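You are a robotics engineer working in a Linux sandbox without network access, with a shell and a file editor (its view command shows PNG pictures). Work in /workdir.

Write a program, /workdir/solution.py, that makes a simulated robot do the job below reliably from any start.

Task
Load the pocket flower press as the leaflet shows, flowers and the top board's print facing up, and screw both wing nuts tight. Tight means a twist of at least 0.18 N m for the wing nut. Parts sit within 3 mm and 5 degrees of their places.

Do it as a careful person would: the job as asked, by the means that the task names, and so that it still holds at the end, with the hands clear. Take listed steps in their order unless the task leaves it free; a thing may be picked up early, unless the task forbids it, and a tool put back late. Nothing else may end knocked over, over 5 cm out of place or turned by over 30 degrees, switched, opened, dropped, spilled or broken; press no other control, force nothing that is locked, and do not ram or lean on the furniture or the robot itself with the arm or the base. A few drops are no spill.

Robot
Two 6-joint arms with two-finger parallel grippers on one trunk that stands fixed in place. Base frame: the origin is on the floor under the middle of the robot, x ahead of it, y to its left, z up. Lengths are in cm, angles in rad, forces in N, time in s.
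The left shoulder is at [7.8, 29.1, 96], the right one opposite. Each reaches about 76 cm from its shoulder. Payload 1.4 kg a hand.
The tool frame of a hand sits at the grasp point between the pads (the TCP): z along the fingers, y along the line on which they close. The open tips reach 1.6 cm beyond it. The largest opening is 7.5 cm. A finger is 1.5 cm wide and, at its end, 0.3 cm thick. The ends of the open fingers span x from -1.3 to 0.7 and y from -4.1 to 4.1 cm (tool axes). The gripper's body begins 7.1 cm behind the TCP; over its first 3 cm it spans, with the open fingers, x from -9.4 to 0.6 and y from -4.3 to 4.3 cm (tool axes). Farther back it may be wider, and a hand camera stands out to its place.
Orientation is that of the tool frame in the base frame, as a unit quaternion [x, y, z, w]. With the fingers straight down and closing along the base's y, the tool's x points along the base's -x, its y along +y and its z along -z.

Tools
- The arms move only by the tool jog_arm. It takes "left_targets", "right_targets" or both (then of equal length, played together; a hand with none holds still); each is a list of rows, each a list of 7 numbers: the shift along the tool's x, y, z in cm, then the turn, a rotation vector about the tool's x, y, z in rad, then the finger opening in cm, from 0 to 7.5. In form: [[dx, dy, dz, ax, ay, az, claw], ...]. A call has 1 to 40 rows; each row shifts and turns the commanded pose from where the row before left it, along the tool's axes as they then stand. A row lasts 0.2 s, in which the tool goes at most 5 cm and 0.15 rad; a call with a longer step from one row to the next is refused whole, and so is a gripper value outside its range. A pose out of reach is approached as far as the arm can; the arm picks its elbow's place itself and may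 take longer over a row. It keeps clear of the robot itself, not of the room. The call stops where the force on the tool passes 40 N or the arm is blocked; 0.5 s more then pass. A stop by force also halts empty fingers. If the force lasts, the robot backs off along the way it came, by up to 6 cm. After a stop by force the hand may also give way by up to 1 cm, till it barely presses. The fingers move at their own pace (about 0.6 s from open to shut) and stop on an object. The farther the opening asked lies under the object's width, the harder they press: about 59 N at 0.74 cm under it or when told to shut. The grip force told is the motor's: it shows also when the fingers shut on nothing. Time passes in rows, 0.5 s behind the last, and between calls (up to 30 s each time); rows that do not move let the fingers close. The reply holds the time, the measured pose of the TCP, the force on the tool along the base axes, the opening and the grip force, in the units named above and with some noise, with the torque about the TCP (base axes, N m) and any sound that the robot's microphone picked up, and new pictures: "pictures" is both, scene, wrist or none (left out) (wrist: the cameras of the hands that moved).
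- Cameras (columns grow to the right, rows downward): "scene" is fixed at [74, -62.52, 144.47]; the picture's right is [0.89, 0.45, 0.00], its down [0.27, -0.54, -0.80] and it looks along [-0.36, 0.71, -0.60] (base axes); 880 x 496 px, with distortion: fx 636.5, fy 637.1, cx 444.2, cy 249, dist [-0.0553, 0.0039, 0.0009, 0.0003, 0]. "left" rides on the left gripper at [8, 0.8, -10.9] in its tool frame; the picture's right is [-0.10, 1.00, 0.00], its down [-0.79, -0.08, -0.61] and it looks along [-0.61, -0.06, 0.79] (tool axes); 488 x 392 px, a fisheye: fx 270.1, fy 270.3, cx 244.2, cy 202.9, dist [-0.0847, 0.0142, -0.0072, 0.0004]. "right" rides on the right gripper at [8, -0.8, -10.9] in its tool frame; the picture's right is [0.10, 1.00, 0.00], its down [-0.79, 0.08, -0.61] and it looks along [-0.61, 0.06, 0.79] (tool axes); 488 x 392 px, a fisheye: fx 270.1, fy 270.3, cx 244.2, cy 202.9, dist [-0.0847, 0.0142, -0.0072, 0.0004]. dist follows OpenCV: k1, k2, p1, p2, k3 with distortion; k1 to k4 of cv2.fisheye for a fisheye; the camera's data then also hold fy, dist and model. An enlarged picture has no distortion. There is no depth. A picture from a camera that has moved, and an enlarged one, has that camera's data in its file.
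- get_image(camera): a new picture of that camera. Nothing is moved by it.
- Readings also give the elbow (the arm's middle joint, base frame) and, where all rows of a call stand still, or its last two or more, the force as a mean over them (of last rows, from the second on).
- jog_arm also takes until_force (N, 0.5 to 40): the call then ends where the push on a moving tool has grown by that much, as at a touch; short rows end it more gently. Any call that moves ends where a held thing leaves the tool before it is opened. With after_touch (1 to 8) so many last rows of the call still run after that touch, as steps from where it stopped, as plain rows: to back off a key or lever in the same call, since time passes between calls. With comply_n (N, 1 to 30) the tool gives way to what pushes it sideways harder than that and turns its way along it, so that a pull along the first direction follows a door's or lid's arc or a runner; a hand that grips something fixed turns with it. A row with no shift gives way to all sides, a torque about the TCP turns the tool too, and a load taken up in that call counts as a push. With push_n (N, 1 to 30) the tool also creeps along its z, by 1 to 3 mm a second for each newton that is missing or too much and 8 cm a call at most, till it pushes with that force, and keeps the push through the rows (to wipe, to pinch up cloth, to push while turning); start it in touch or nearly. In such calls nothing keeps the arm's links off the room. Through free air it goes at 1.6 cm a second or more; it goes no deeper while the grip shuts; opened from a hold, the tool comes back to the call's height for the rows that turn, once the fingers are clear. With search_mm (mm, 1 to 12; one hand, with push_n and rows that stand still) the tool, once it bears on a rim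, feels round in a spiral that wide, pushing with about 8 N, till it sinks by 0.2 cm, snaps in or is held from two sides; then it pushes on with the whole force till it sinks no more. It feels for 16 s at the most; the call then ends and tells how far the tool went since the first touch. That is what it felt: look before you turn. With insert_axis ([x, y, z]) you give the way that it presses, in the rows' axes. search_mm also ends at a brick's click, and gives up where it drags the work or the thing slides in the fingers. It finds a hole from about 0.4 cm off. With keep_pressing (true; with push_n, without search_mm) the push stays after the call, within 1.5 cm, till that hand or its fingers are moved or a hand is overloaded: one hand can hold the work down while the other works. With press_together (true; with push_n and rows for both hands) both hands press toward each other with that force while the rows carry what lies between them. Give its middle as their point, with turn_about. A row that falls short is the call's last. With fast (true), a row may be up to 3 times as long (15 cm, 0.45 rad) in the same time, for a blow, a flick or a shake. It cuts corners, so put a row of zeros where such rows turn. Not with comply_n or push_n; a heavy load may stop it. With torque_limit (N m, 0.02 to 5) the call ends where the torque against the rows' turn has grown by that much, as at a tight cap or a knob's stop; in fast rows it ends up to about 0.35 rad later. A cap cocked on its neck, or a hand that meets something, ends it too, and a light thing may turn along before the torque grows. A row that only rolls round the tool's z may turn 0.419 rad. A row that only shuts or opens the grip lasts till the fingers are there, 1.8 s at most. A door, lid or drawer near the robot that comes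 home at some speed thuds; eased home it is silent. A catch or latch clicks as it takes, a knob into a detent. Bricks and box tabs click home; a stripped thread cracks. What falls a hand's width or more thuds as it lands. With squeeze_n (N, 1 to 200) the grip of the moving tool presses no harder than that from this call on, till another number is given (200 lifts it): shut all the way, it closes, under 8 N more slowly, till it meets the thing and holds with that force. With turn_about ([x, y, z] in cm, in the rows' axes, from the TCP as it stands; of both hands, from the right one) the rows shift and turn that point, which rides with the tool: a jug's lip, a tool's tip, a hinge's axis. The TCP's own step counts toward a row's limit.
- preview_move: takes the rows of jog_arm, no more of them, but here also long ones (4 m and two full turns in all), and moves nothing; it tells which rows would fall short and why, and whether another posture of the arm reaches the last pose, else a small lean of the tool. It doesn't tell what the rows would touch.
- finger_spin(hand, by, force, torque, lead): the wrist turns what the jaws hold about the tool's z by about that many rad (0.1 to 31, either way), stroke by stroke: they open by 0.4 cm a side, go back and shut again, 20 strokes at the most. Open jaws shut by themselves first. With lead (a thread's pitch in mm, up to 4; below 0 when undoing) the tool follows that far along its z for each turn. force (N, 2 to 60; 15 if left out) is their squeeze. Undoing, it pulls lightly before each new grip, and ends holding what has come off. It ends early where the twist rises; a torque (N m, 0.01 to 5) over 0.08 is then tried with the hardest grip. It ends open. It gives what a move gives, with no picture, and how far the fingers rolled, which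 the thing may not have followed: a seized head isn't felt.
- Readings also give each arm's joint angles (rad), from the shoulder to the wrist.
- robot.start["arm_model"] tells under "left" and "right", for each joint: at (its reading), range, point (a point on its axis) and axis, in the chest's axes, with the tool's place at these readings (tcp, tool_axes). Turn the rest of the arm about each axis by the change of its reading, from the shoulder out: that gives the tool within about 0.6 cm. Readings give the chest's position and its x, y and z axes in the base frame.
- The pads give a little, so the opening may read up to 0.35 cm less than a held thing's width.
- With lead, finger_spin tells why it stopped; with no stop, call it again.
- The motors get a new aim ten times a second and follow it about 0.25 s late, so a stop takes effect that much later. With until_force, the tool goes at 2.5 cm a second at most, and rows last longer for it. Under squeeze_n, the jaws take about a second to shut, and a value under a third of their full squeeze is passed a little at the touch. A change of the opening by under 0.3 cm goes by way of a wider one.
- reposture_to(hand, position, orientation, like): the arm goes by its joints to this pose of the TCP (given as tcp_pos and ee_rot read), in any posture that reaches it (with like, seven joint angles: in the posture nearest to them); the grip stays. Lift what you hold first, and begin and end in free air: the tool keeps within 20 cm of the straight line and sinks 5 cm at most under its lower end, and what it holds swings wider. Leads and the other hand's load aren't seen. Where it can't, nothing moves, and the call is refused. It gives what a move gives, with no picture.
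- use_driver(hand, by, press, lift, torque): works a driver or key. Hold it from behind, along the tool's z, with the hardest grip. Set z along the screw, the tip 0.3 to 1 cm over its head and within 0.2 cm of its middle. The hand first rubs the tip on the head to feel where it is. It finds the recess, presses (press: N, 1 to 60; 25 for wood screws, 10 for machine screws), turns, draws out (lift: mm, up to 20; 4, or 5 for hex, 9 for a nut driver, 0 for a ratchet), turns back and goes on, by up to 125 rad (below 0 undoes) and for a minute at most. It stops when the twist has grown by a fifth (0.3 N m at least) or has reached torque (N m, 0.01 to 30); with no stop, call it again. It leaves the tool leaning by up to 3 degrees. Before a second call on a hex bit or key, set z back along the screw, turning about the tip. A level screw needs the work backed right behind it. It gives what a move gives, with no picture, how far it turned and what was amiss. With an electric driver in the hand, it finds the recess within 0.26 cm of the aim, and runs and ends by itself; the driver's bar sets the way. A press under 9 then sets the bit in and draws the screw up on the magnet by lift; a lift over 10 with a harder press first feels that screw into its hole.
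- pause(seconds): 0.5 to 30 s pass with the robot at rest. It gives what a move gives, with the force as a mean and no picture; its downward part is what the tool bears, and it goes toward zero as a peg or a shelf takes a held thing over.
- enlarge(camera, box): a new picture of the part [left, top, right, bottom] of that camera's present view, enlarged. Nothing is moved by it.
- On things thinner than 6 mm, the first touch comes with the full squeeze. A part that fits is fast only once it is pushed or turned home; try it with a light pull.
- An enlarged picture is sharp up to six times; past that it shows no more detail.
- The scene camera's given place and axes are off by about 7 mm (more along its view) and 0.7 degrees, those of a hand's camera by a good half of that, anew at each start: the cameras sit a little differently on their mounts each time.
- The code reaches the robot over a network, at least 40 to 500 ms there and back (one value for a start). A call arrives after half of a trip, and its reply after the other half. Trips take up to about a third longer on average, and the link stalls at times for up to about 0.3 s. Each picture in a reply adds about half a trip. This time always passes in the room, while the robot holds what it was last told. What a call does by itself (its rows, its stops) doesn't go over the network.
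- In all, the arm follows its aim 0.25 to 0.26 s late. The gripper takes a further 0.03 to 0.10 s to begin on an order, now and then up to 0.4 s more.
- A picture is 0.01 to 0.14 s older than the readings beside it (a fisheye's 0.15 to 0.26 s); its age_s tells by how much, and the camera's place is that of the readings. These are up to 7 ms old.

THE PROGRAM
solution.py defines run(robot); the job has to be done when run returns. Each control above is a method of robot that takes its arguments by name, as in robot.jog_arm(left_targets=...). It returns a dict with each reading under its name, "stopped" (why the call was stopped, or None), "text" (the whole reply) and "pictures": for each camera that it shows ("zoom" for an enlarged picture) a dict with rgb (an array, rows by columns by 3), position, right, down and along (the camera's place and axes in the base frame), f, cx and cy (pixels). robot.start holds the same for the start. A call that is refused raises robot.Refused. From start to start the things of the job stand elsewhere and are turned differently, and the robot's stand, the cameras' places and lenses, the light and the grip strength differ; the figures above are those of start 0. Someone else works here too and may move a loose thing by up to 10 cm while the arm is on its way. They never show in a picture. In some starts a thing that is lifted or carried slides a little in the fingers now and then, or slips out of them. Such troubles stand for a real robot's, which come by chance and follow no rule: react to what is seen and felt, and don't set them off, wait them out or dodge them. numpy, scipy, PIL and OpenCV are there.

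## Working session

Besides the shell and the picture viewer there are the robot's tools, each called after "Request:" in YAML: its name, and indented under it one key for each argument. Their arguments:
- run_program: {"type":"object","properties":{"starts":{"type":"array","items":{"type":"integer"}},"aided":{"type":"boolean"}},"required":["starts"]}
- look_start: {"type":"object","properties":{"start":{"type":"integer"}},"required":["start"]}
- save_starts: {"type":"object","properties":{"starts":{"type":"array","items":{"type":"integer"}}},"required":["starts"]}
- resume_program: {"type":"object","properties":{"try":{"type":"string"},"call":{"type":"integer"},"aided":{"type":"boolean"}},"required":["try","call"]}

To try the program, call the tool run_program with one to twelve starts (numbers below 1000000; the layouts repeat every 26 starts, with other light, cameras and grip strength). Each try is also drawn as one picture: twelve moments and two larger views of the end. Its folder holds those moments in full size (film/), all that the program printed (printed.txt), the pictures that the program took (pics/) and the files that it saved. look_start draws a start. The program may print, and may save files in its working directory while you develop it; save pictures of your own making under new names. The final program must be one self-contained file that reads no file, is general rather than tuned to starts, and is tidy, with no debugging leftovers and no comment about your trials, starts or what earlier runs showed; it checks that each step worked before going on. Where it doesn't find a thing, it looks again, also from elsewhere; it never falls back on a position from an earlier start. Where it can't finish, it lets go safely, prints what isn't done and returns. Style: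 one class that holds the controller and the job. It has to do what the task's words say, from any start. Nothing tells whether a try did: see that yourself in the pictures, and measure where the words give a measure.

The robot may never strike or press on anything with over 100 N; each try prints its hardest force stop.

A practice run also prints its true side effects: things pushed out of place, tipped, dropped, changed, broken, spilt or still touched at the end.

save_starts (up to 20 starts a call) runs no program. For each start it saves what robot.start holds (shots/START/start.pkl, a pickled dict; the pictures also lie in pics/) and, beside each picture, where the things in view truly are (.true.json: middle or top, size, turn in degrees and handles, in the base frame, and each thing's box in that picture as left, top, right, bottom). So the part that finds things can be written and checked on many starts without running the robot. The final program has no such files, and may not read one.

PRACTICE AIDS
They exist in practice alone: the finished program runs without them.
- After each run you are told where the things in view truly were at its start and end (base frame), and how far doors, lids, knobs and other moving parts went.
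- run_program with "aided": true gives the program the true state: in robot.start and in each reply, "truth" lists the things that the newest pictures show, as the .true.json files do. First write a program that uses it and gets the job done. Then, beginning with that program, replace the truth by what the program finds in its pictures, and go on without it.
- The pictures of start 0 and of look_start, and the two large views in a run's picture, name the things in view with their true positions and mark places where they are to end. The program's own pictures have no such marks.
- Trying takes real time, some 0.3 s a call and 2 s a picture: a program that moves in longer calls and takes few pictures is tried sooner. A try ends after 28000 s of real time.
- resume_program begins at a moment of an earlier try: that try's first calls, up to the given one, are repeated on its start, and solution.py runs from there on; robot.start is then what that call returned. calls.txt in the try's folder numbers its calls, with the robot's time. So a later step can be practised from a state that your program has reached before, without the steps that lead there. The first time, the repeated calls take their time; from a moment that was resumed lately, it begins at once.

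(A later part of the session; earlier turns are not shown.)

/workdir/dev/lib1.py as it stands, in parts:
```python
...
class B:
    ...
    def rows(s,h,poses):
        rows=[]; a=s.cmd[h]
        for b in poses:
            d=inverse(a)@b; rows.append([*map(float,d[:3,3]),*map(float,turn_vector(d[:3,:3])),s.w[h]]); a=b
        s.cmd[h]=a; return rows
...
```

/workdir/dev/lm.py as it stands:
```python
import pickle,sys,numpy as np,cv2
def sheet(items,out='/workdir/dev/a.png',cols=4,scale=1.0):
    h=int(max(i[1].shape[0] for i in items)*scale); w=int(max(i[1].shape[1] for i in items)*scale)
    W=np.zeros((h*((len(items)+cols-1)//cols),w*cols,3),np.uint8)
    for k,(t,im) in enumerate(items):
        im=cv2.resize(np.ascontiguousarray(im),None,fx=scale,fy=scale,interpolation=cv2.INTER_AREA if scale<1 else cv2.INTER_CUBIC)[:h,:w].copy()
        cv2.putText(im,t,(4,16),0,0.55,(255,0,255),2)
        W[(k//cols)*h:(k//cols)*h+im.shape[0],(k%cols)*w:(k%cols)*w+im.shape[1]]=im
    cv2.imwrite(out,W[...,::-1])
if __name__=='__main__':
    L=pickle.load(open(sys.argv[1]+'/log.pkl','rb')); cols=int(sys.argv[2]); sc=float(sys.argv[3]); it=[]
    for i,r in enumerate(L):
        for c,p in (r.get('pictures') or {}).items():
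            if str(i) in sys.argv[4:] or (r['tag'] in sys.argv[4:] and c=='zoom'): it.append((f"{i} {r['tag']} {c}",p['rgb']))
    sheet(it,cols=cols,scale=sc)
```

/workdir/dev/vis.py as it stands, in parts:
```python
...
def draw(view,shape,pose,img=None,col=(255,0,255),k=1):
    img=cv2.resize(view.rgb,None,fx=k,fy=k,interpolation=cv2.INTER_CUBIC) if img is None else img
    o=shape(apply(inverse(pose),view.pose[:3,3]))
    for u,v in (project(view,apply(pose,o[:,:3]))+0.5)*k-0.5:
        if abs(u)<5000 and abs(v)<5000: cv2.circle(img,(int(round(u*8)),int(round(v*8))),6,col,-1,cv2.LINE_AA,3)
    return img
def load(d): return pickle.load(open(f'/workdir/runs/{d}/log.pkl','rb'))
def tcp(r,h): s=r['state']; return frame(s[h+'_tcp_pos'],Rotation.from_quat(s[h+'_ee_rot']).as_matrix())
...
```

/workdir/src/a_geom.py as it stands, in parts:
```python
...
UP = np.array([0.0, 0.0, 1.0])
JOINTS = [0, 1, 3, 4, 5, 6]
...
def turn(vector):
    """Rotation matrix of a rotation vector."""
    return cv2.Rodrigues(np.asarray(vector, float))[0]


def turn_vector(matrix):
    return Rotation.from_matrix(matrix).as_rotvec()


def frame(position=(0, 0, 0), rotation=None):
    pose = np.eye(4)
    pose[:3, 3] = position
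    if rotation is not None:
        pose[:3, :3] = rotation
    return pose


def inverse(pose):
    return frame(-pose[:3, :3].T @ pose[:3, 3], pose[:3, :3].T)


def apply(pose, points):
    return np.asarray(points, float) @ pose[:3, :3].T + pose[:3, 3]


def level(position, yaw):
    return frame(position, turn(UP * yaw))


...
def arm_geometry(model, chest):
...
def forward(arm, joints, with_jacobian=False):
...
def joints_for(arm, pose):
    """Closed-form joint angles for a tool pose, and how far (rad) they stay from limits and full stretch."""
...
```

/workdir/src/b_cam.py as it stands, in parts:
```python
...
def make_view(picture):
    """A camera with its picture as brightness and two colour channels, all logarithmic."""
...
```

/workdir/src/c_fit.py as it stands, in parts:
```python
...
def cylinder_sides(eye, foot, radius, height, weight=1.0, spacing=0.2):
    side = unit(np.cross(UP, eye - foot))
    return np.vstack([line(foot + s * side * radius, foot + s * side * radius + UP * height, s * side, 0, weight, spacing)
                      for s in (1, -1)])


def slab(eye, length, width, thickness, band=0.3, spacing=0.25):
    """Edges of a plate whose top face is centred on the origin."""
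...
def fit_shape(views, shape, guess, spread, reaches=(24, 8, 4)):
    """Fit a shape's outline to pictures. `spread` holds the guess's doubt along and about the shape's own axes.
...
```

Request:
run_program:
  starts: [2,4,21]
  aided: true

```text
start 2: the program ran to its end; ended at 168 s after 111 calls; force stops 0; side effects: none; picture: runs/006_start2/film.png
truly, at the start (base frame, cm): pocket press base middle [43.1, 6.4, 78.9], turned -46.0 degrees; fern blotter middle [60.9, -2.6, 77.8], turned -42.0 degrees; vent card middle [49.5, 12.4, 77.8], turned -48.0 degrees; daisy blotter middle [35.5, 31.0, 77.8], turned -34.0 degrees; vent card middle [32.2, 2.6, 77.8], turned -46.0 degrees; top board middle [43.9, 37.9, 78.1], turned -49.0 degrees; thick washer middle [51.3, -12.6, 78.0], turned -58.0 degrees; thick washer middle [54.3, -17.3, 78.0], turned -58.0 degrees; wing nut middle [55.1, -10.2, 77.7], turned -58.0 degrees; wing nut middle [58.1, -15.0, 77.7], turned -58.0 degrees; paper cup middle [30.9, 49.4, 80.5], turned 135.0 degrees; drying rest middle [35.5, 31.0, 76.8], turned -34.0 degrees; petal card middle [44.2, 51.2, 76.1], turned 133.0 degrees; drying rest middle [43.9, 37.9, 76.8], turned -49.0 degrees; waxed sheet middle [26.9, 24.0, 76.0], turned 135.0 degrees; ruled pad middle [3.3, 56.9, 76.2], turned 138.0 degrees
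truly, at the end (base frame, cm): pocket press base middle [43.1, 6.4, 78.9], turned -46.0 degrees; fern blotter middle [60.9, -2.6, 77.8], turned -42.0 degrees; vent card middle [49.5, 12.4, 77.8], turned -48.0 degrees; daisy blotter middle [35.5, 31.0, 77.8], turned -34.0 degrees; vent card middle [32.2, 2.6, 77.8], turned -46.0 degrees; top board middle [43.9, 37.9, 78.1], turned -49.0 degrees; thick washer middle [51.3, -12.6, 78.0], turned -58.0 degrees; thick washer middle [54.3, -17.3, 78.0], turned -58.0 degrees; wing nut middle [55.1, -10.2, 77.7], turned -58.0 degrees; wing nut middle [58.1, -15.0, 77.7], turned -58.0 degrees; paper cup middle [30.9, 49.4, 80.5], turned 135.0 degrees; drying rest middle [35.5, 31.0, 76.8], turned -34.0 degrees; waxed sheet middle [26.9, 24.0, 76.0], turned 135.0 degrees; drying rest middle [43.9, 37.9, 76.8], turned -49.0 degrees; petal card middle [44.2, 51.2, 76.1], turned 133.0 degrees; ruled pad middle [3.3, 56.9, 76.2], turned 138.0 degrees

start 4: the program ran to its end; ended at 185 s after 111 calls; force stops 0; side effects: none; picture: runs/006_start4/film.png
truly, at the start (base frame, cm): pocket press base middle [40.5, 4.3, 78.9], turned -50.0 degrees; fern blotter middle [55.9, -8.5, 77.8], turned -29.0 degrees; vent card middle [46.7, 10.6, 77.8], turned -45.0 degrees; daisy blotter middle [32.4, 27.5, 77.8], turned -53.0 degrees; vent card middle [29.7, -1.6, 77.8], turned -69.0 degrees; top board middle [39.9, 35.5, 78.1], turned -47.0 degrees; thick washer middle [46.3, -18.5, 78.0], turned -56.0 degrees; thick washer middle [49.4, -23.2, 78.0], turned -56.0 degrees; wing nut middle [49.9, -16.1, 77.7], turned -56.0 degrees; wing nut middle [53.0, -20.7, 77.7], turned -56.0 degrees; waxed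 sheet middle [23.3, 20.5, 76.0], turned 135.0 degrees; drying rest middle [46.7, 10.6, 76.8], turned -45.0 degrees; drying rest middle [32.4, 27.5, 76.8], turned -53.0 degrees; peg board middle [49.6, -19.6, 77.0], turned -56.0 degrees; drying rest middle [39.9, 35.5, 76.8], turned -47.0 degrees; paper cup middle [27.4, 45.8, 80.5], turned 135.0 degrees
truly, at the end (base frame, cm): pocket press base middle [40.5, 4.3, 78.9], turned -50.0 degrees; fern blotter middle [55.9, -8.5, 77.8], turned -29.0 degrees; vent card middle [46.7, 10.6, 77.8], turned -45.0 degrees; daisy blotter middle [32.4, 27.5, 77.8], turned -53.0 degrees; vent card middle [29.7, -1.6, 77.8], turned -69.0 degrees; top board middle [39.9, 35.5, 78.1], turned -47.0 degrees; thick washer middle [46.3, -18.5, 78.0], turned -56.0 degrees; thick washer middle [49.4, -23.2, 78.0], turned -56.0 degrees; wing nut middle [49.9, -16.1, 77.7], turned -56.0 degrees; wing nut middle [53.0, -20.7, 77.7], turned -56.0 degrees; paper cup middle [27.4, 45.8, 80.5], turned 135.0 degrees; drying rest middle [39.9, 35.5, 76.8], turned -47.0 degrees; waxed sheet middle [23.3, 20.5, 76.0], turned 135.0 degrees; petal card middle [40.7, 47.7, 76.1], turned 133.0 degrees; rose petal middle [48.3, 52.3, 76.1], turned 135.0 degrees; grass seed head middle [45.6, 56.1, 76.1], turned 135.0 degrees

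start 21: the program ran to its end; ended at 175 s after 111 calls; force stops 0; side effects: none; picture: runs/006_start21/film.png
truly, at the start (base frame, cm): pocket press base middle [40.6, 4.3, 78.9], turned -44.0 degrees; fern blotter middle [57.2, -5.1, 77.8], turned -28.0 degrees; vent card middle [47.1, 11.2, 77.8], turned -50.0 degrees; daisy blotter middle [31.7, 30.4, 77.8], turned -45.0 degrees; vent card middle [30.9, -2.6, 77.8], turned -36.0 degrees; top board middle [41.1, 34.5, 78.1], turned -47.0 degrees; thick washer middle [45.0, -17.4, 78.0], turned -37.0 degrees; thick washer middle [49.5, -20.8, 78.0], turned -37.0 degrees; wing nut middle [47.6, -13.9, 77.7], turned -37.0 degrees; wing nut middle [52.1, -17.2, 77.7], turned -37.0 degrees; waxed sheet middle [23.3, 20.5, 76.0], turned 135.0 degrees; drying rest middle [47.1, 11.2, 76.8], turned -50.0 degrees; drying rest middle [31.7, 30.4, 76.8], turned -45.0 degrees; drying rest middle [41.1, 34.5, 76.8], turned -47.0 degrees; peg board middle [48.5, -17.3, 77.0], turned -37.0 degrees; paper cup middle [27.4, 45.8, 80.5], turned 135.0 degrees
truly, at the end (base frame, cm): pocket press base middle [40.6, 4.3, 78.9], turned -44.0 degrees; fern blotter middle [57.2, -5.1, 77.8], turned -28.0 degrees; vent card middle [47.1, 11.2, 77.8], turned -50.0 degrees; daisy blotter middle [31.7, 30.4, 77.8], turned -45.0 degrees; vent card middle [30.9, -2.6, 77.8], turned -36.0 degrees; top board middle [41.1, 34.5, 78.1], turned -47.0 degrees; thick washer middle [45.0, -17.4, 78.0], turned -37.0 degrees; thick washer middle [49.5, -20.8, 78.0], turned -37.0 degrees; wing nut middle [47.6, -13.9, 77.7], turned -37.0 degrees; wing nut middle [52.1, -17.2, 77.7], turned -37.0 degrees; paper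 cup middle [27.4, 45.8, 80.5], turned 135.0 degrees; drying rest middle [41.1, 34.5, 76.8], turned -47.0 degrees; petal card middle [40.7, 47.7, 76.1], turned 133.0 degrees; waxed sheet middle [23.3, 20.5, 76.0], turned 135.0 degrees; rose petal middle [48.3, 52.3, 76.1], turned 135.0 degrees; grass seed head middle [45.6, 56.1, 76.1], turned 135.0 degrees
```

```bash
cd /workdir; python3 dev/lm.py runs/006_start4 2 1 finger hand
```

```text
(no output)
```

View /workdir/dev/a.png

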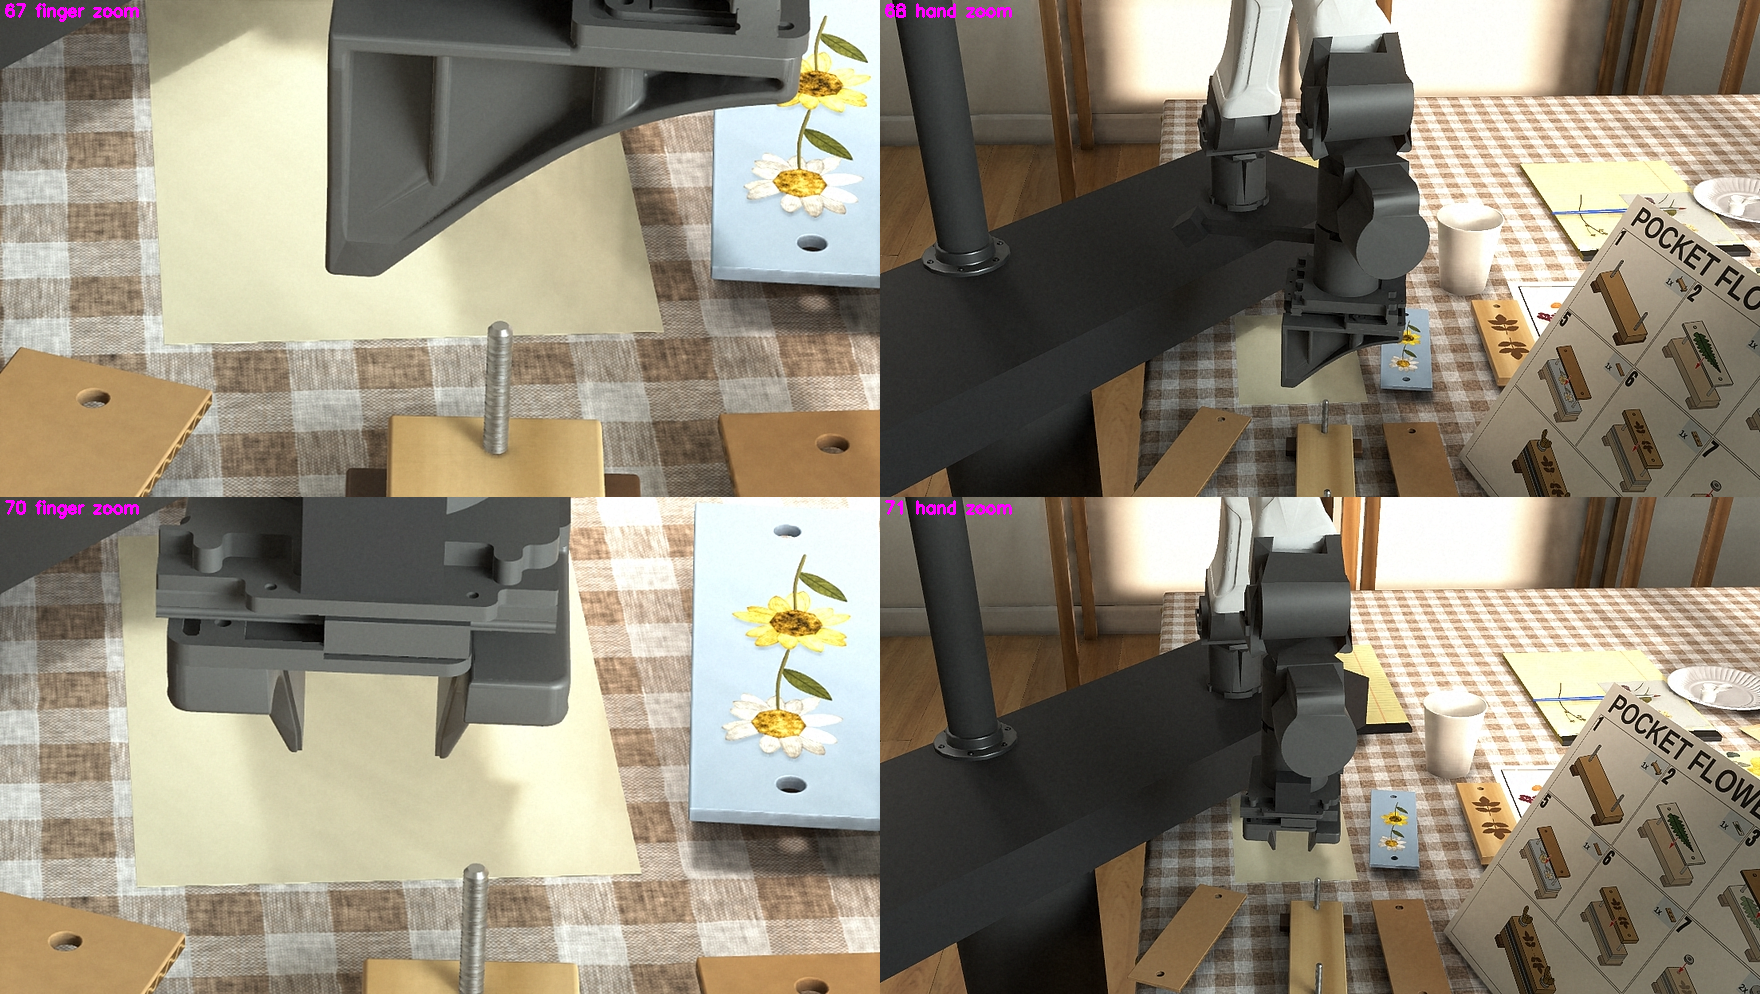

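```bash
cd /workdir; cat > src/d_shapes.py <<'E'


# The kit's measures in cm. Each shape's origin is the middle of its top face, x along its length.
TABLE = 76.0
LENGTH, WIDTH = 16.0, 5.2
HOLE_X, HOLE_RADIUS = 6.6, 0.4
BASE_TOP, BASE_PLATE, BOLT_HEIGHT, BOLT_RADIUS = 2.2, 1.2, 3.6, 0.3


def bolt_shape(eye, x, bare_from=0.0, weight=2.0):
    foot = np.array([x, 0.0, bare_from])
    tip = np.array([x, 0.0, BOLT_HEIGHT])
    away = tip - eye
    steep = abs(away[2]) > np.hypot(*away[:2])
    edges = [arc(tip - UP * 0.1, BOLT_RADIUS, 20, 0, weight, facing=away) if steep
             else arc(tip, BOLT_RADIUS - 0.1, 16, 0, weight, facing=away, limit=0.4),
             arc(foot, BOLT_RADIUS, 20, 0, weight, facing=-away)]
    if np.hypot(*away[:2]) > 0.12 * abs(away[2]) and bare_from < BOLT_HEIGHT - 0.3:
        edges.append(cylinder_sides(eye, foot, BOLT_RADIUS, BOLT_HEIGHT - 0.1 - bare_from, weight / 2))
    return np.vstack(edges)


def base_shape(eye):
    edges = [slab(eye, LENGTH - 0.04, WIDTH - 0.04, BASE_PLATE)]
    for x in (-HOLE_X, HOLE_X):
        edges.append(bolt_shape(eye, x))
    return np.vstack(edges)
E
cat > dev/t3.py <<'E'
from vis import *
out={}
for d in ('006_start2','006_start4','006_start21'):
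    it=[]
    L=load(d); t=[t for t in L[0]['truth'] if t['name']=='pocket press base'][0]
    G=level([*t['centre'][:2],78.2],np.radians(t['yaw'])); rows=[]
    for i,r in enumerate(L):
        if r['tag'] in('vleft','vright','fine'):
            h='right' if r['tag']=='vright' else 'left'
            v=make_view(r['pictures']['zoom'])
            f=fit_shape([v],base_shape,G,[1,1,1,.06,.06,.06],(60,12,4))
            rows.append(dict(i=i,tag=r['tag'],h=h,q=np.array(r['state'][h+'_joint angles'])[JOINTS],T=tcp(r,h),cam=v.pose,obs=inverse(v.pose)@f.pose,quality=f.quality,doubt=f.doubt,cmd=r['cmd'][h]))
            if r['tag']!='fine': it.append((f'{i} {f.quality:.2f}',draw(v,base_shape,f.pose)))
    out[d]=dict(rows=rows,G=G,start=L[0]['state'])
    print(d,[round(r['quality'],2) for r in rows])
    if d=='006_start2': sheet(it[::2],cols=6,scale=0.6)
pickle.dump(out,open('obs.pkl','wb'))
E
cd dev; python3 t3.py
```

```text
006_start2 [np.float64(0.8), np.float64(0.79), np.float64(0.76), np.float64(0.66), np.float64(0.64), np.float64(0.65), np.float64(0.76), np.float64(0.51), np.float64(0.75), np.float64(0.43), np.float64(0.79), np.float64(0.83), np.float64(0.76), np.float64(0.8), np.float64(0.66), np.float64(0.77), np.float64(0.51), np.float64(0.77), np.float64(0.72), np.float64(0.67), np.float64(0.8), np.float64(0.8), np.float64(0.79), np.float64(0.63), np.float64(0.73), np.float64(0.8), np.float64(0.82), np.float64(0.8), np.float64(0.82), np.float64(0.81), np.float64(0.8), np.float64(0.73), np.float64(0.7), np.float64(0.8), np.float64(0.74), np.float64(0.77), np.float64(0.77), np.float64(0.53), np.float64(0.76), np.float64(0.7), np.float64(0.64), np.float64(0.63), np.float64(0.72), np.float64(0.42), np.float64(0.43), np.float64(0.82), np.float64(0.75), np.float64(0.47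), np.float64(0.61)]
006_start4 [np.float64(0.81), np.float64(0.79), np.float64(0.56), np.float64(0.65), np.float64(0.63), np.float64(0.75), np.float64(0.51), np.float64(0.78), np.float64(0.45), np.float64(0.78), np.float64(0.4), np.float64(0.8), np.float64(0.78), np.float64(0.8), np.float64(0.64), np.float64(0.73), np.float64(0.8), np.float64(0.77), np.float64(0.72), np.float64(0.48), np.float64(0.79), np.float64(0.69), np.float64(0.74), np.float64(0.61), np.float64(0.79), np.float64(0.79), np.float64(0.5), np.float64(0.81), np.float64(0.74), np.float64(0.81), np.float64(0.76), np.float64(0.49), np.float64(0.46), np.float64(0.51), np.float64(0.78), np.float64(0.75), np.float64(0.63), np.float64(0.79), np.float64(0.76), np.float64(0.8), np.float64(0.71), np.float64(0.38), np.float64(0.72), np.float64(0.73), np.float64(0.77), np.float64(0.74), np.float64(0.73), np.float64(0.64), np.float64(0.78)]
006_start21 [np.float64(0.58), np.float64(0.84), np.float64(0.67), np.float64(0.66), np.float64(0.65), np.float64(0.46), np.float64(0.78), np.float64(0.48), np.float64(0.85), np.float64(0.74), np.float64(0.69), np.float64(0.76), np.float64(0.77), np.float64(0.79), np.float64(0.48), np.float64(0.74), np.float64(0.38), np.float64(0.74), np.float64(0.8), np.float64(0.48), np.float64(0.8), np.float64(0.8), np.float64(0.48), np.float64(0.82), np.float64(0.82), np.float64(0.56), np.float64(0.81), np.float64(0.6), np.float64(0.5), np.float64(0.81), np.float64(0.46), np.float64(0.65), np.float64(0.65), np.float64(0.65), np.float64(0.71), np.float64(0.77), np.float64(0.68), np.float64(0.67), np.float64(0.74), np.float64(0.8), np.float64(0.78), np.float64(0.77), np.float64(0.73), np.float64(0.77), np.float64(0.75), np.float64(0.67), np.float64(0.71), np.float64(0.47), np.float64(0.8)]
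```

View /workdir/dev/a.png

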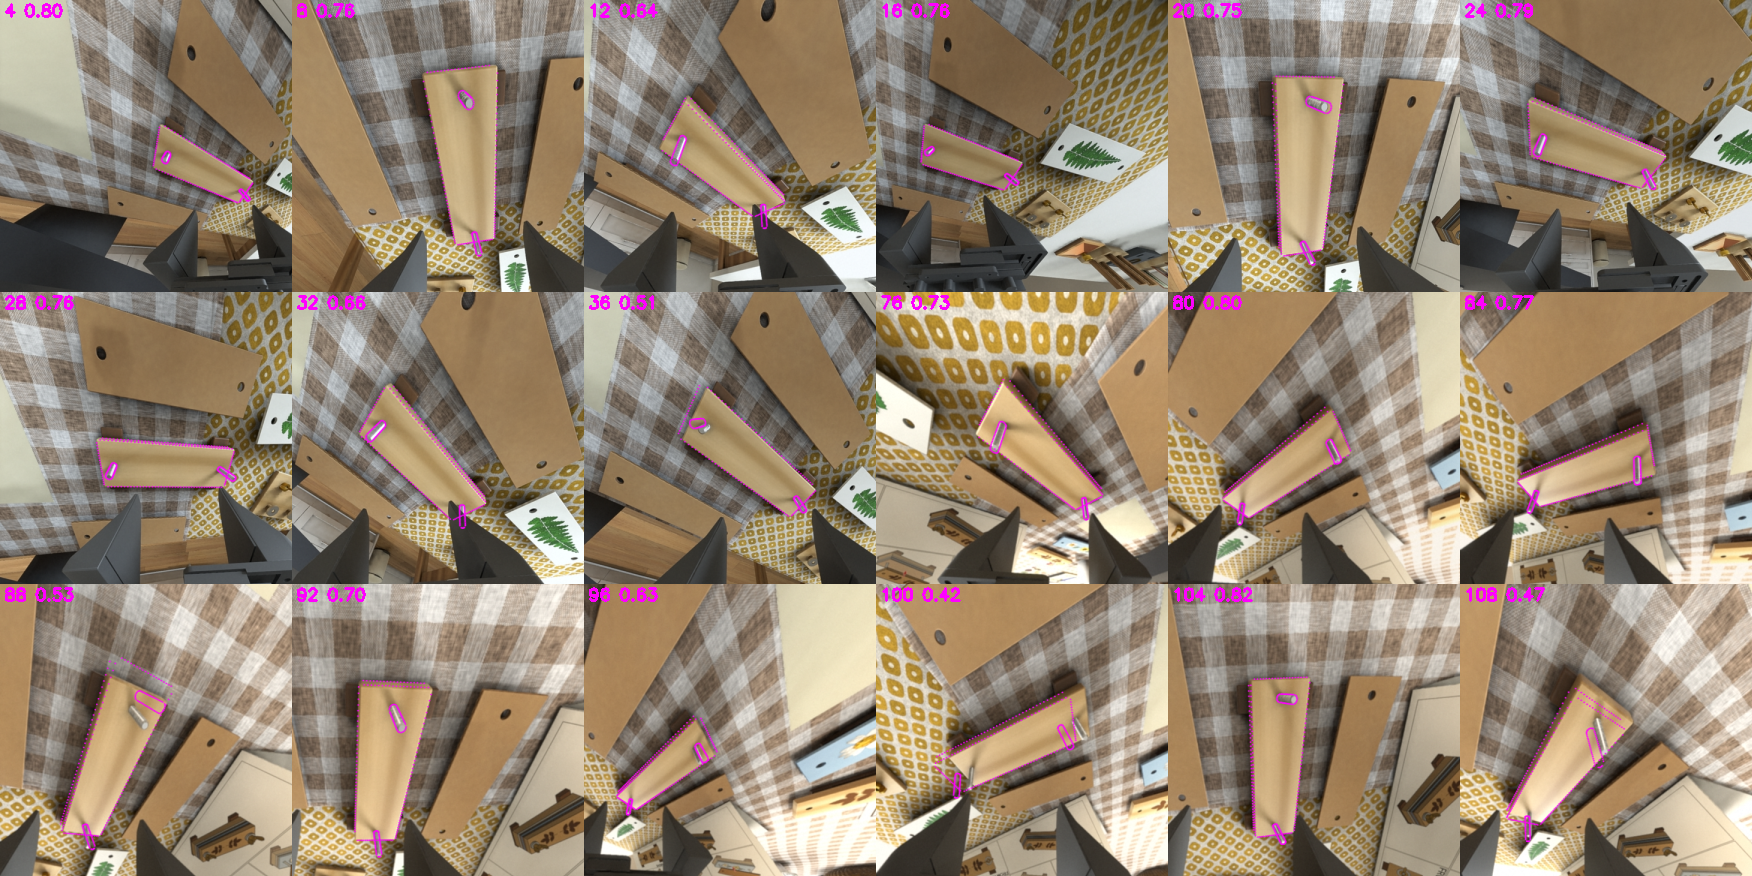

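```bash
cd /workdir/dev; cat > t4.py <<'E'
from vis import *
O=pickle.load(open('obs.pkl','rb'))
def grav(A,q):
    T,J=forward(A,q,True)
    # moment of a unit weight at hand centre about each joint
    c=apply(T,[-4.2,0,-12]); Jv=J[:3]+np.cross(J[3:].T,c-T[:3,3]).T
    return -Jv[2]
def model(A,r,x,mode):
    q=r['q']; dq=x[:6].copy()
    if 'g' in mode: dq=dq+x[12:18]*grav(A,q)/40
    if 's' in mode: dq=dq+x[18:24]*(q-r['qm'])
    if 'b' in mode: dq=dq+x[24:30]*np.tanh((r['qc']-q)/0.003)
    M=inverse(r['T'])@r['cam']
    C=forward(A,q+dq)@inverse(forward(A,q))@r['cam']
    return C@frame(x[6:9],turn(x[9:12]))
def solve(A,rows,G,mode):
    def res(x):
        B=G@level([x[30],x[31],0],x[32]); o=[]
        for r in rows:
            E=inverse(B)@model(A,r,x,mode)@r['obs']; o.append(np.r_[E[:3,3],turn_vector(E[:3,:3])*10]/0.05)
        return np.r_[np.ravel(o),x[:6]/.05,x[6:9]/.3,x[9:12]/.007,x[12:18]/.03,x[18:24]/.03,x[24:30]/.01,x[30:32]/.03,x[32]/.005]
    s=least_squares(res,np.zeros(33),loss='soft_l1',x_scale='jac'); e=s.fun[:6*len(rows)].reshape(-1,6)*0.05*[10,10,10,5.7,5.7,5.7]
    return s.x,e
for d,o in O.items():
    L=load(d)
    for h in('left','right'):
        A=arm_geometry(o['start']['arm_model'][h],np.array(o['start']['chest position']))
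        al=[r for r in o['rows'] if r['h']==h]; qm=np.mean([r['q'] for r in al],0)
        for r in al: r['qm']=qm; r['qc']=joints_for(A,r['cmd'])[0]; r['q']=joints_for(A,r['T'])[0]
        x,e=solve(A,[r for r in al if r['quality']>0.6],o['G'],'')
        for r in al:
            v=make_view(L[r['i']]['pictures']['zoom']); v.pose=model(A,r,x,'')
            f=fit_shape([v],base_shape,o['G'],[.5,.5,.5,.03,.03,.03],(20,10,4)); r['obs']=inverse(v.pose)@f.pose; r['quality']=f.quality
        rows=[r for r in al if r['quality']>0.6]
        print(d,h,len(rows),len(al))
        for mode in ('','g','s','b','gsb'):
            x,e=solve(A,rows,o['G'],mode)
            print('  %4s'%mode,'rms mm/deg',np.sqrt((e**2).mean(0)),'off',np.degrees(x[:6]).round(1),'cam',x[6:9],np.degrees(x[9:12]).round(1),*( [np.degrees(x[12:18]).round(1)] if 'g' in mode else []),*([x[18:24]*100] if 's' in mode else []),*([x[24:30]*1000] if 'b' in mode else []))
pickle.dump(O,open('obs2.pkl','wb'))
E
time python3 t4.py
```

```text
006_start2 left 31 31
       rms mm/deg [0.47 0.99 0.41 0.23 0.15 0.18] off [-0.  -0.2  0.6 -0.3  0.   1.1] cam [-0.07  0.48  0.69] [ 0.4 -0.1 -0.1]
     g rms mm/deg [0.45 1.   0.33 0.23 0.16 0.18] off [-0.  -0.9  0.7 -0.2  0.   1.1] cam [-0.08  0.4   0.77] [ 0.4 -0.1 -0.1] [ 0.   0.6 -0.4  1.8 -0.1  0. ]
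     s rms mm/deg [0.46 1.01 0.32 0.23 0.14 0.17] off [-0.  -0.3  0.3  0.1  0.   1.1] cam [-0.08  0.35  0.86] [ 0.3 -0.1 -0. ] [-0.81  0.57 -0.07 -0.84 -0.84  0.08]
     b rms mm/deg [0.31 0.19 0.39 0.24 0.14 0.08] off [ 0.  -0.1  0.7 -0.5 -0.   1.1] cam [-0.03  0.56  0.6 ] [ 0.4 -0.  -0. ] [-3.16 -0.35 -0.41 -0.69 -1.13 -1.06]
   gsb rms mm/deg [0.29 0.19 0.32 0.25 0.13 0.07] off [ 0.  -0.7  0.   0.  -0.   1.1] cam [-0.05  0.39  0.8 ] [ 0.3 -0.  -0. ] [-0.   0.4  0.6  0.4  0.1  0. ] [-0.07  0.53  0.16 -0.5  -0.99  0.16] [-3.15 -0.55 -0.33 -0.53 -1.09 -1.42]
006_start2 right 18 18
       rms mm/deg [1.23 0.64 0.74 0.49 0.35 0.27] off [-0.1 -0.4  1.2 -1.1 -0.  -0.3] cam [ 0.67  0.43 -0.01] [-0.4  0.  -0.1]
     g rms mm/deg [1.22 0.67 0.61 0.48 0.34 0.28] off [-0.1 -1.4  2.1 -1.3 -0.  -0.2] cam [0.7  0.4  0.03] [-0.4 -0.  -0.2] [ 0.   0.7 -0.9  0.6  0.6  0. ]
     s rms mm/deg [1.09 0.72 0.6  0.47 0.32 0.28] off [-0.1 -0.6  1.3 -0.8 -0.1 -0.3] cam [0.73 0.31 0.16] [-0.5  0.  -0.1] [-1.39  1.04  0.23 -0.3  -1.53  0.52]
     b rms mm/deg [0.54 0.59 0.68 0.51 0.37 0.24] off [-0.1  0.2  1.  -1.3 -0.  -0.3] cam [ 0.6   0.69 -0.23] [-0.4  0.1 -0. ] [-2.76 -0.06  0.04  0.6   0.39  1.2 ]
   gsb rms mm/deg [0.51 0.49 0.64 0.45 0.32 0.23] off [-0.  -0.4  0.6 -0.9 -0.2 -0.3] cam [0.64 0.33 0.16] [-0.6 -0.  -0.2] [-0.  -0.1  0.6  1.6  0.1  0. ] [ 0.76  0.86 -0.25 -0.69 -1.79  0.3 ] [-2.99 -0.38  0.12  0.3   1.05  0.68]
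006_start4 left 31 31
       rms mm/deg [0.61 1.05 0.74 0.61 0.28 0.28] off [-0.9  0.5  0.3  1.  -0.4  0. ] cam [ 0.02  0.33 -0.5 ] [ 0.4 -0.1 -0.1]
     g rms mm/deg [0.59 1.05 0.7  0.62 0.27 0.28] off [-0.9  2.7 -0.   1.5 -0.5  0.2] cam [-0.02  0.34 -0.47] [ 0.5 -0.  -0. ] [-0.  -1.3 -1.8  3.6 -2.7 -0. ]
     s rms mm/deg [0.52 1.06 0.77 0.61 0.27 0.27] off [-0.8  1.4 -1.2  1.6 -0.5  0.3] cam [ 0.04  0.34 -0.52] [ 0.4 -0.  -0. ] [-1.65 -0.52  0.62 -0.19  0.51  0.19]
     b rms mm/deg [0.45 0.48 0.67 0.62 0.28 0.23] off [-0.9  0.5  0.4  1.  -0.4  0.1] cam [ 0.08  0.38 -0.49] [ 0.3 -0.  -0.1] [-3.38 -0.73  0.11 -0.59 -1.38 -0.02]
   gsb rms mm/deg [0.41 0.47 0.67 0.62 0.25 0.21] off [-0.9  1.8 -0.4  1.4 -0.5  0.5] cam [ 0.07  0.45 -0.54] [0.5 0.1 0. ] [ 0.  -0.4 -0.8  0.1 -0.1 -0. ] [-0.73 -0.97 -0.19 -0.88  0.79  0.32] [-3.34 -0.62 -0.01 -0.42 -1.8  -0.76]
006_start4 right 18 18
       rms mm/deg [0.91 0.76 1.62 1.05 0.61 0.32] off [-1.7  0.   0.5  1.6 -0.9  1.7] cam [ 0.57 -0.52 -0.24] [ 0.4 -0.2 -0.3]
     g rms mm/deg [0.95 0.75 1.59 1.07 0.61 0.32] off [-1.7  0.1 -0.3  1.6 -0.9  1.7] cam [ 0.56 -0.52 -0.22] [ 0.4 -0.2 -0.3] [ 0.  -0.   0.9  0.9 -0.4  0. ]
     s rms mm/deg [0.75 0.66 1.48 1.04 0.64 0.35] off [-1.7  1.  -0.9  2.4 -0.8  1.8] cam [ 0.56 -0.46 -0.38] [ 0.2  0.  -0.1] [-3.14  2.3   2.48  1.54 -1.03 -0.07]
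     b rms mm/deg [0.57 0.74 1.42 1.05 0.62 0.35] off [-1.5  0.9 -0.3  1.6 -0.7  2. ] cam [ 0.46 -0.24 -0.51] [ 0.4 -0.1 -0.1] [-3.43 -1.21  0.95  1.39 -0.86 -2.26]
   gsb rms mm/deg [0.54 0.62 1.22 1.05 0.61 0.34] off [-1.6 -0.3 -2.5  2.3 -0.8  2.1] cam [ 0.47 -0.42 -0.36] [ 0.2 -0.1 -0.1] [ 0.   1.2  2.4  1.1  0.1 -0. ] [-1.3   1.47  2.14  1.76 -1.23 -0.12] [-2.56 -1.37  0.64  1.07 -0.22 -1.71]
006_start21 left 31 31
       rms mm/deg [0.67 1.12 0.7  0.29 0.26 0.26] off [-0.3  1.8 -1.7  1.7  0.5 -5. ] cam [-0.1   0.46 -1.09] [-0.4 -0.6 -0.2]
     g rms mm/deg [0.61 1.11 0.72 0.28 0.24 0.26] off [-0.3  3.2 -1.4  2.1  0.4 -4.9] cam [-0.14  0.45 -1.08] [-0.3 -0.5 -0.1] [ 0.  -0.8 -2.   3.6 -2.6  0. ]
     s rms mm/deg [0.47 1.09 0.73 0.27 0.23 0.25] off [-0.3  2.5 -3.3  2.8  0.4 -4.9] cam [-0.13  0.3  -1.01] [-0.4 -0.4 -0.1] [-1.32  0.6   1.13 -0.68  0.03  0.29]
     b rms mm/deg [0.59 0.6  0.59 0.29 0.26 0.18] off [-0.3  1.8 -1.7  1.8  0.5 -5. ] cam [-0.11  0.45 -1.09] [-0.3 -0.5 -0.1] [-3.01 -0.61  0.54  0.16 -0.84  1.27]
   gsb rms mm/deg [0.36 0.52 0.61 0.28 0.23 0.14] off [-0.2  0.6 -2.7  2.7  0.4 -4.7] cam [-0.1   0.36 -1.02] [-0.4 -0.3 -0.1] [-0.   1.8 -0.6 -0.6 -0.  -0. ] [-1.23 -1.12  0.86 -1.12  0.13  0.48] [-3.12 -0.97 -0.18 -0.27 -1.32 -0.42]
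006_start21 right 18 18
       rms mm/deg [1.08 0.91 2.21 0.9  0.64 0.35] off [ 0.9 -1.6  2.3 -3.1  0.9 -0.2] cam [ 0.08 -0.29  0.09] [-0.2 -0.5 -0.4]
     g rms mm/deg [1.12 0.88 1.75 0.96 0.58 0.34] off [ 0.8 -4.7  3.4 -3.6  0.8 -0.2] cam [ 0.15 -0.3   0.19] [-0.1 -0.6 -0.6] [-0.   2.1  0.3 -1.9  1.5  0. ]
     s rms mm/deg [1.02 0.78 1.81 0.93 0.62 0.32] off [ 0.7 -2.5  4.1 -4.2  0.5 -0.3] cam [ 0.18 -0.17  0.12] [-0.3 -0.6 -0.6] [-2.23 -0.01 -1.53 -0.34 -2.01 -0.14]
     b rms mm/deg [0.77 0.84 2.1  0.86 0.65 0.27] off [ 0.8 -1.5  2.6 -3.7  0.7 -0.3] cam [ 0.12 -0.11 -0.05] [-0.2 -0.5 -0.4] [-3.17  0.94  0.57  1.83 -3.04 -3.2 ]
   gsb rms mm/deg [0.67 0.66 1.57 0.94 0.65 0.26] off [ 0.7 -3.   2.6 -4.5  0.5 -0.3] cam [ 0.16 -0.04  0.04] [-0.3 -0.7 -0.6] [-0.   0.5  2.5  0.4  0.1  0. ] [-1.44  0.03 -1.61  0.02 -2.05 -0.15] [-3.18 -1.01  0.32  1.41 -2.5  -3.27]
real	3m9.238s
user	3m22.649s
sys	0m1.090s
```

```bash
cd /workdir/dev; cat > t5.py <<'E'
from vis import *
for d in ('006_start2','006_start4','006_start21','005_start3'):
    L=load(d); s=L[0]['state']
    for h in('left','right'):
        A=arm_geometry(s['arm_model'][h],np.array(s['chest position'])); E=[];Dq=[];Tau=[]; qp=joints_for(A,L[0]['cmd'][h])[0]
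        for r in L[1:]:
            if r['call'][0]!='jog_arm' or h+'_targets' not in r['call'][1] or r['tag']=='push': continue
            qc=joints_for(A,r['cmd'][h])[0]; q=joints_for(A,tcp(r,h))[0]; J=forward(A,q,True)[1]
            E.append(qc-q); Dq.append(qc-qp); qp=qc
            Tau.append(J[:3].T@r['state'][h+'_ft_force']/100+J[3:].T@r['state'][h+'_torque'])
        E,Dq,Tau=map(np.array,(E,Dq,Tau)); o=f'{d} {h[0]}'
        for j in range(6):
            p=E[Dq[:,j]>0.06,j]*1000; n=E[Dq[:,j]<-0.06,j]*1000
            o+=' |J%d +%4.1f(%.1f) %5.1f(%.1f) k%4.0f'%(j+1,p.mean(),p.std(),n.mean(),n.std(),-np.polyfit(E[:,j],Tau[:,j],1)[0])
        print(o)
E
python3 t5.py 2>/dev/null
```

```text
006_start2 l |J1 + 4.6(3.2)  -3.6(1.1) k  36 |J2 +10.9(3.4) -14.7(4.3) k -32 |J3 +10.5(7.1)  -7.4(6.7) k 106 |J4 + 3.5(6.1)  -8.7(5.6) k -75 |J5 + 9.7(2.0)  -4.8(1.8) k  -3 |J6 + 7.7(2.7)  -3.8(3.6) k  -5
006_start2 r |J1 + 2.0(2.0)  -4.2(2.1) k  43 |J2 +13.4(4.3) -15.5(5.1) k -43 |J3 +10.8(6.7)  -8.9(8.1) k 105 |J4 + 3.5(6.4)  -8.9(5.3) k -65 |J5 + 7.4(1.9)  -9.1(1.2) k  -3 |J6 + 6.7(2.5)  -8.3(2.9) k   0
006_start4 l |J1 + 5.9(2.2)  -5.6(1.3) k  15 |J2 +11.6(3.9) -15.4(4.3) k -30 |J3 + 4.5(3.8) -11.3(6.7) k  92 |J4 + 4.0(4.3)  -3.9(1.8) k -65 |J5 + 8.3(2.7)  -9.2(1.5) k   2 |J6 + 6.7(2.2)  -6.6(3.3) k  -5
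006_start4 r |J1 + 5.4(1.8)  -3.3(2.8) k   5 |J2 +13.3(5.3) -13.8(4.1) k -45 |J3 + 6.6(5.8) -11.5(11.0) k 103 |J4 + 7.6(6.7) -10.4(5.2) k -59 |J5 +10.0(3.1)  -5.5(1.8) k   3 |J6 + 7.4(3.0)  -4.5(4.3) k  -2
006_start21 l |J1 + 5.5(1.3)  -5.4(4.2) k  42 |J2 +12.9(2.5) -17.5(3.3) k -20 |J3 + 9.3(4.8) -10.5(5.5) k 120 |J4 + 7.0(4.0)  -3.9(4.8) k-108 |J5 + 8.7(2.4)  -7.9(1.7) k   3 |J6 + 7.9(4.1)  -6.0(1.6) k  -4
006_start21 r |J1 + 3.5(0.7)  -5.5(0.9) k  24 |J2 +18.3(6.6) -13.4(2.7) k -41 |J3 + 6.5(4.6) -20.5(12.8) k  94 |J4 +14.7(4.0)  -7.1(2.9) k -80 |J5 +10.2(1.9)  -6.0(1.2) k   2 |J6 + 7.6(1.9)  -5.6(1.6) k  -3
005_start3 l |J1 + 1.8(1.1)  -5.8(2.8) k   4 |J2 +13.7(5.9)  -4.0(11.6) k -47 |J3 + 0.9(7.7) -11.2(11.3) k  67 |J4 + 4.8(7.3)  -0.5(5.1) k -72 |J5 + 4.1(3.2)  -6.7(2.6) k   3 |J6 + 4.7(1.6)  -8.5(3.1) k   5
005_start3 r |J1 + 4.3(0.6)  -4.9(0.9) k  28 |J2 +14.5(5.1) -13.0(2.7) k -44 |J3 +10.4(3.9) -13.4(4.1) k 121 |J4 +28.6(31.3)  -6.4(2.4) k -19 |J5 + nan(nan)   nan(nan) k -20 |J6 + 5.3(0.0)  -0.0(1.7) k  13
```

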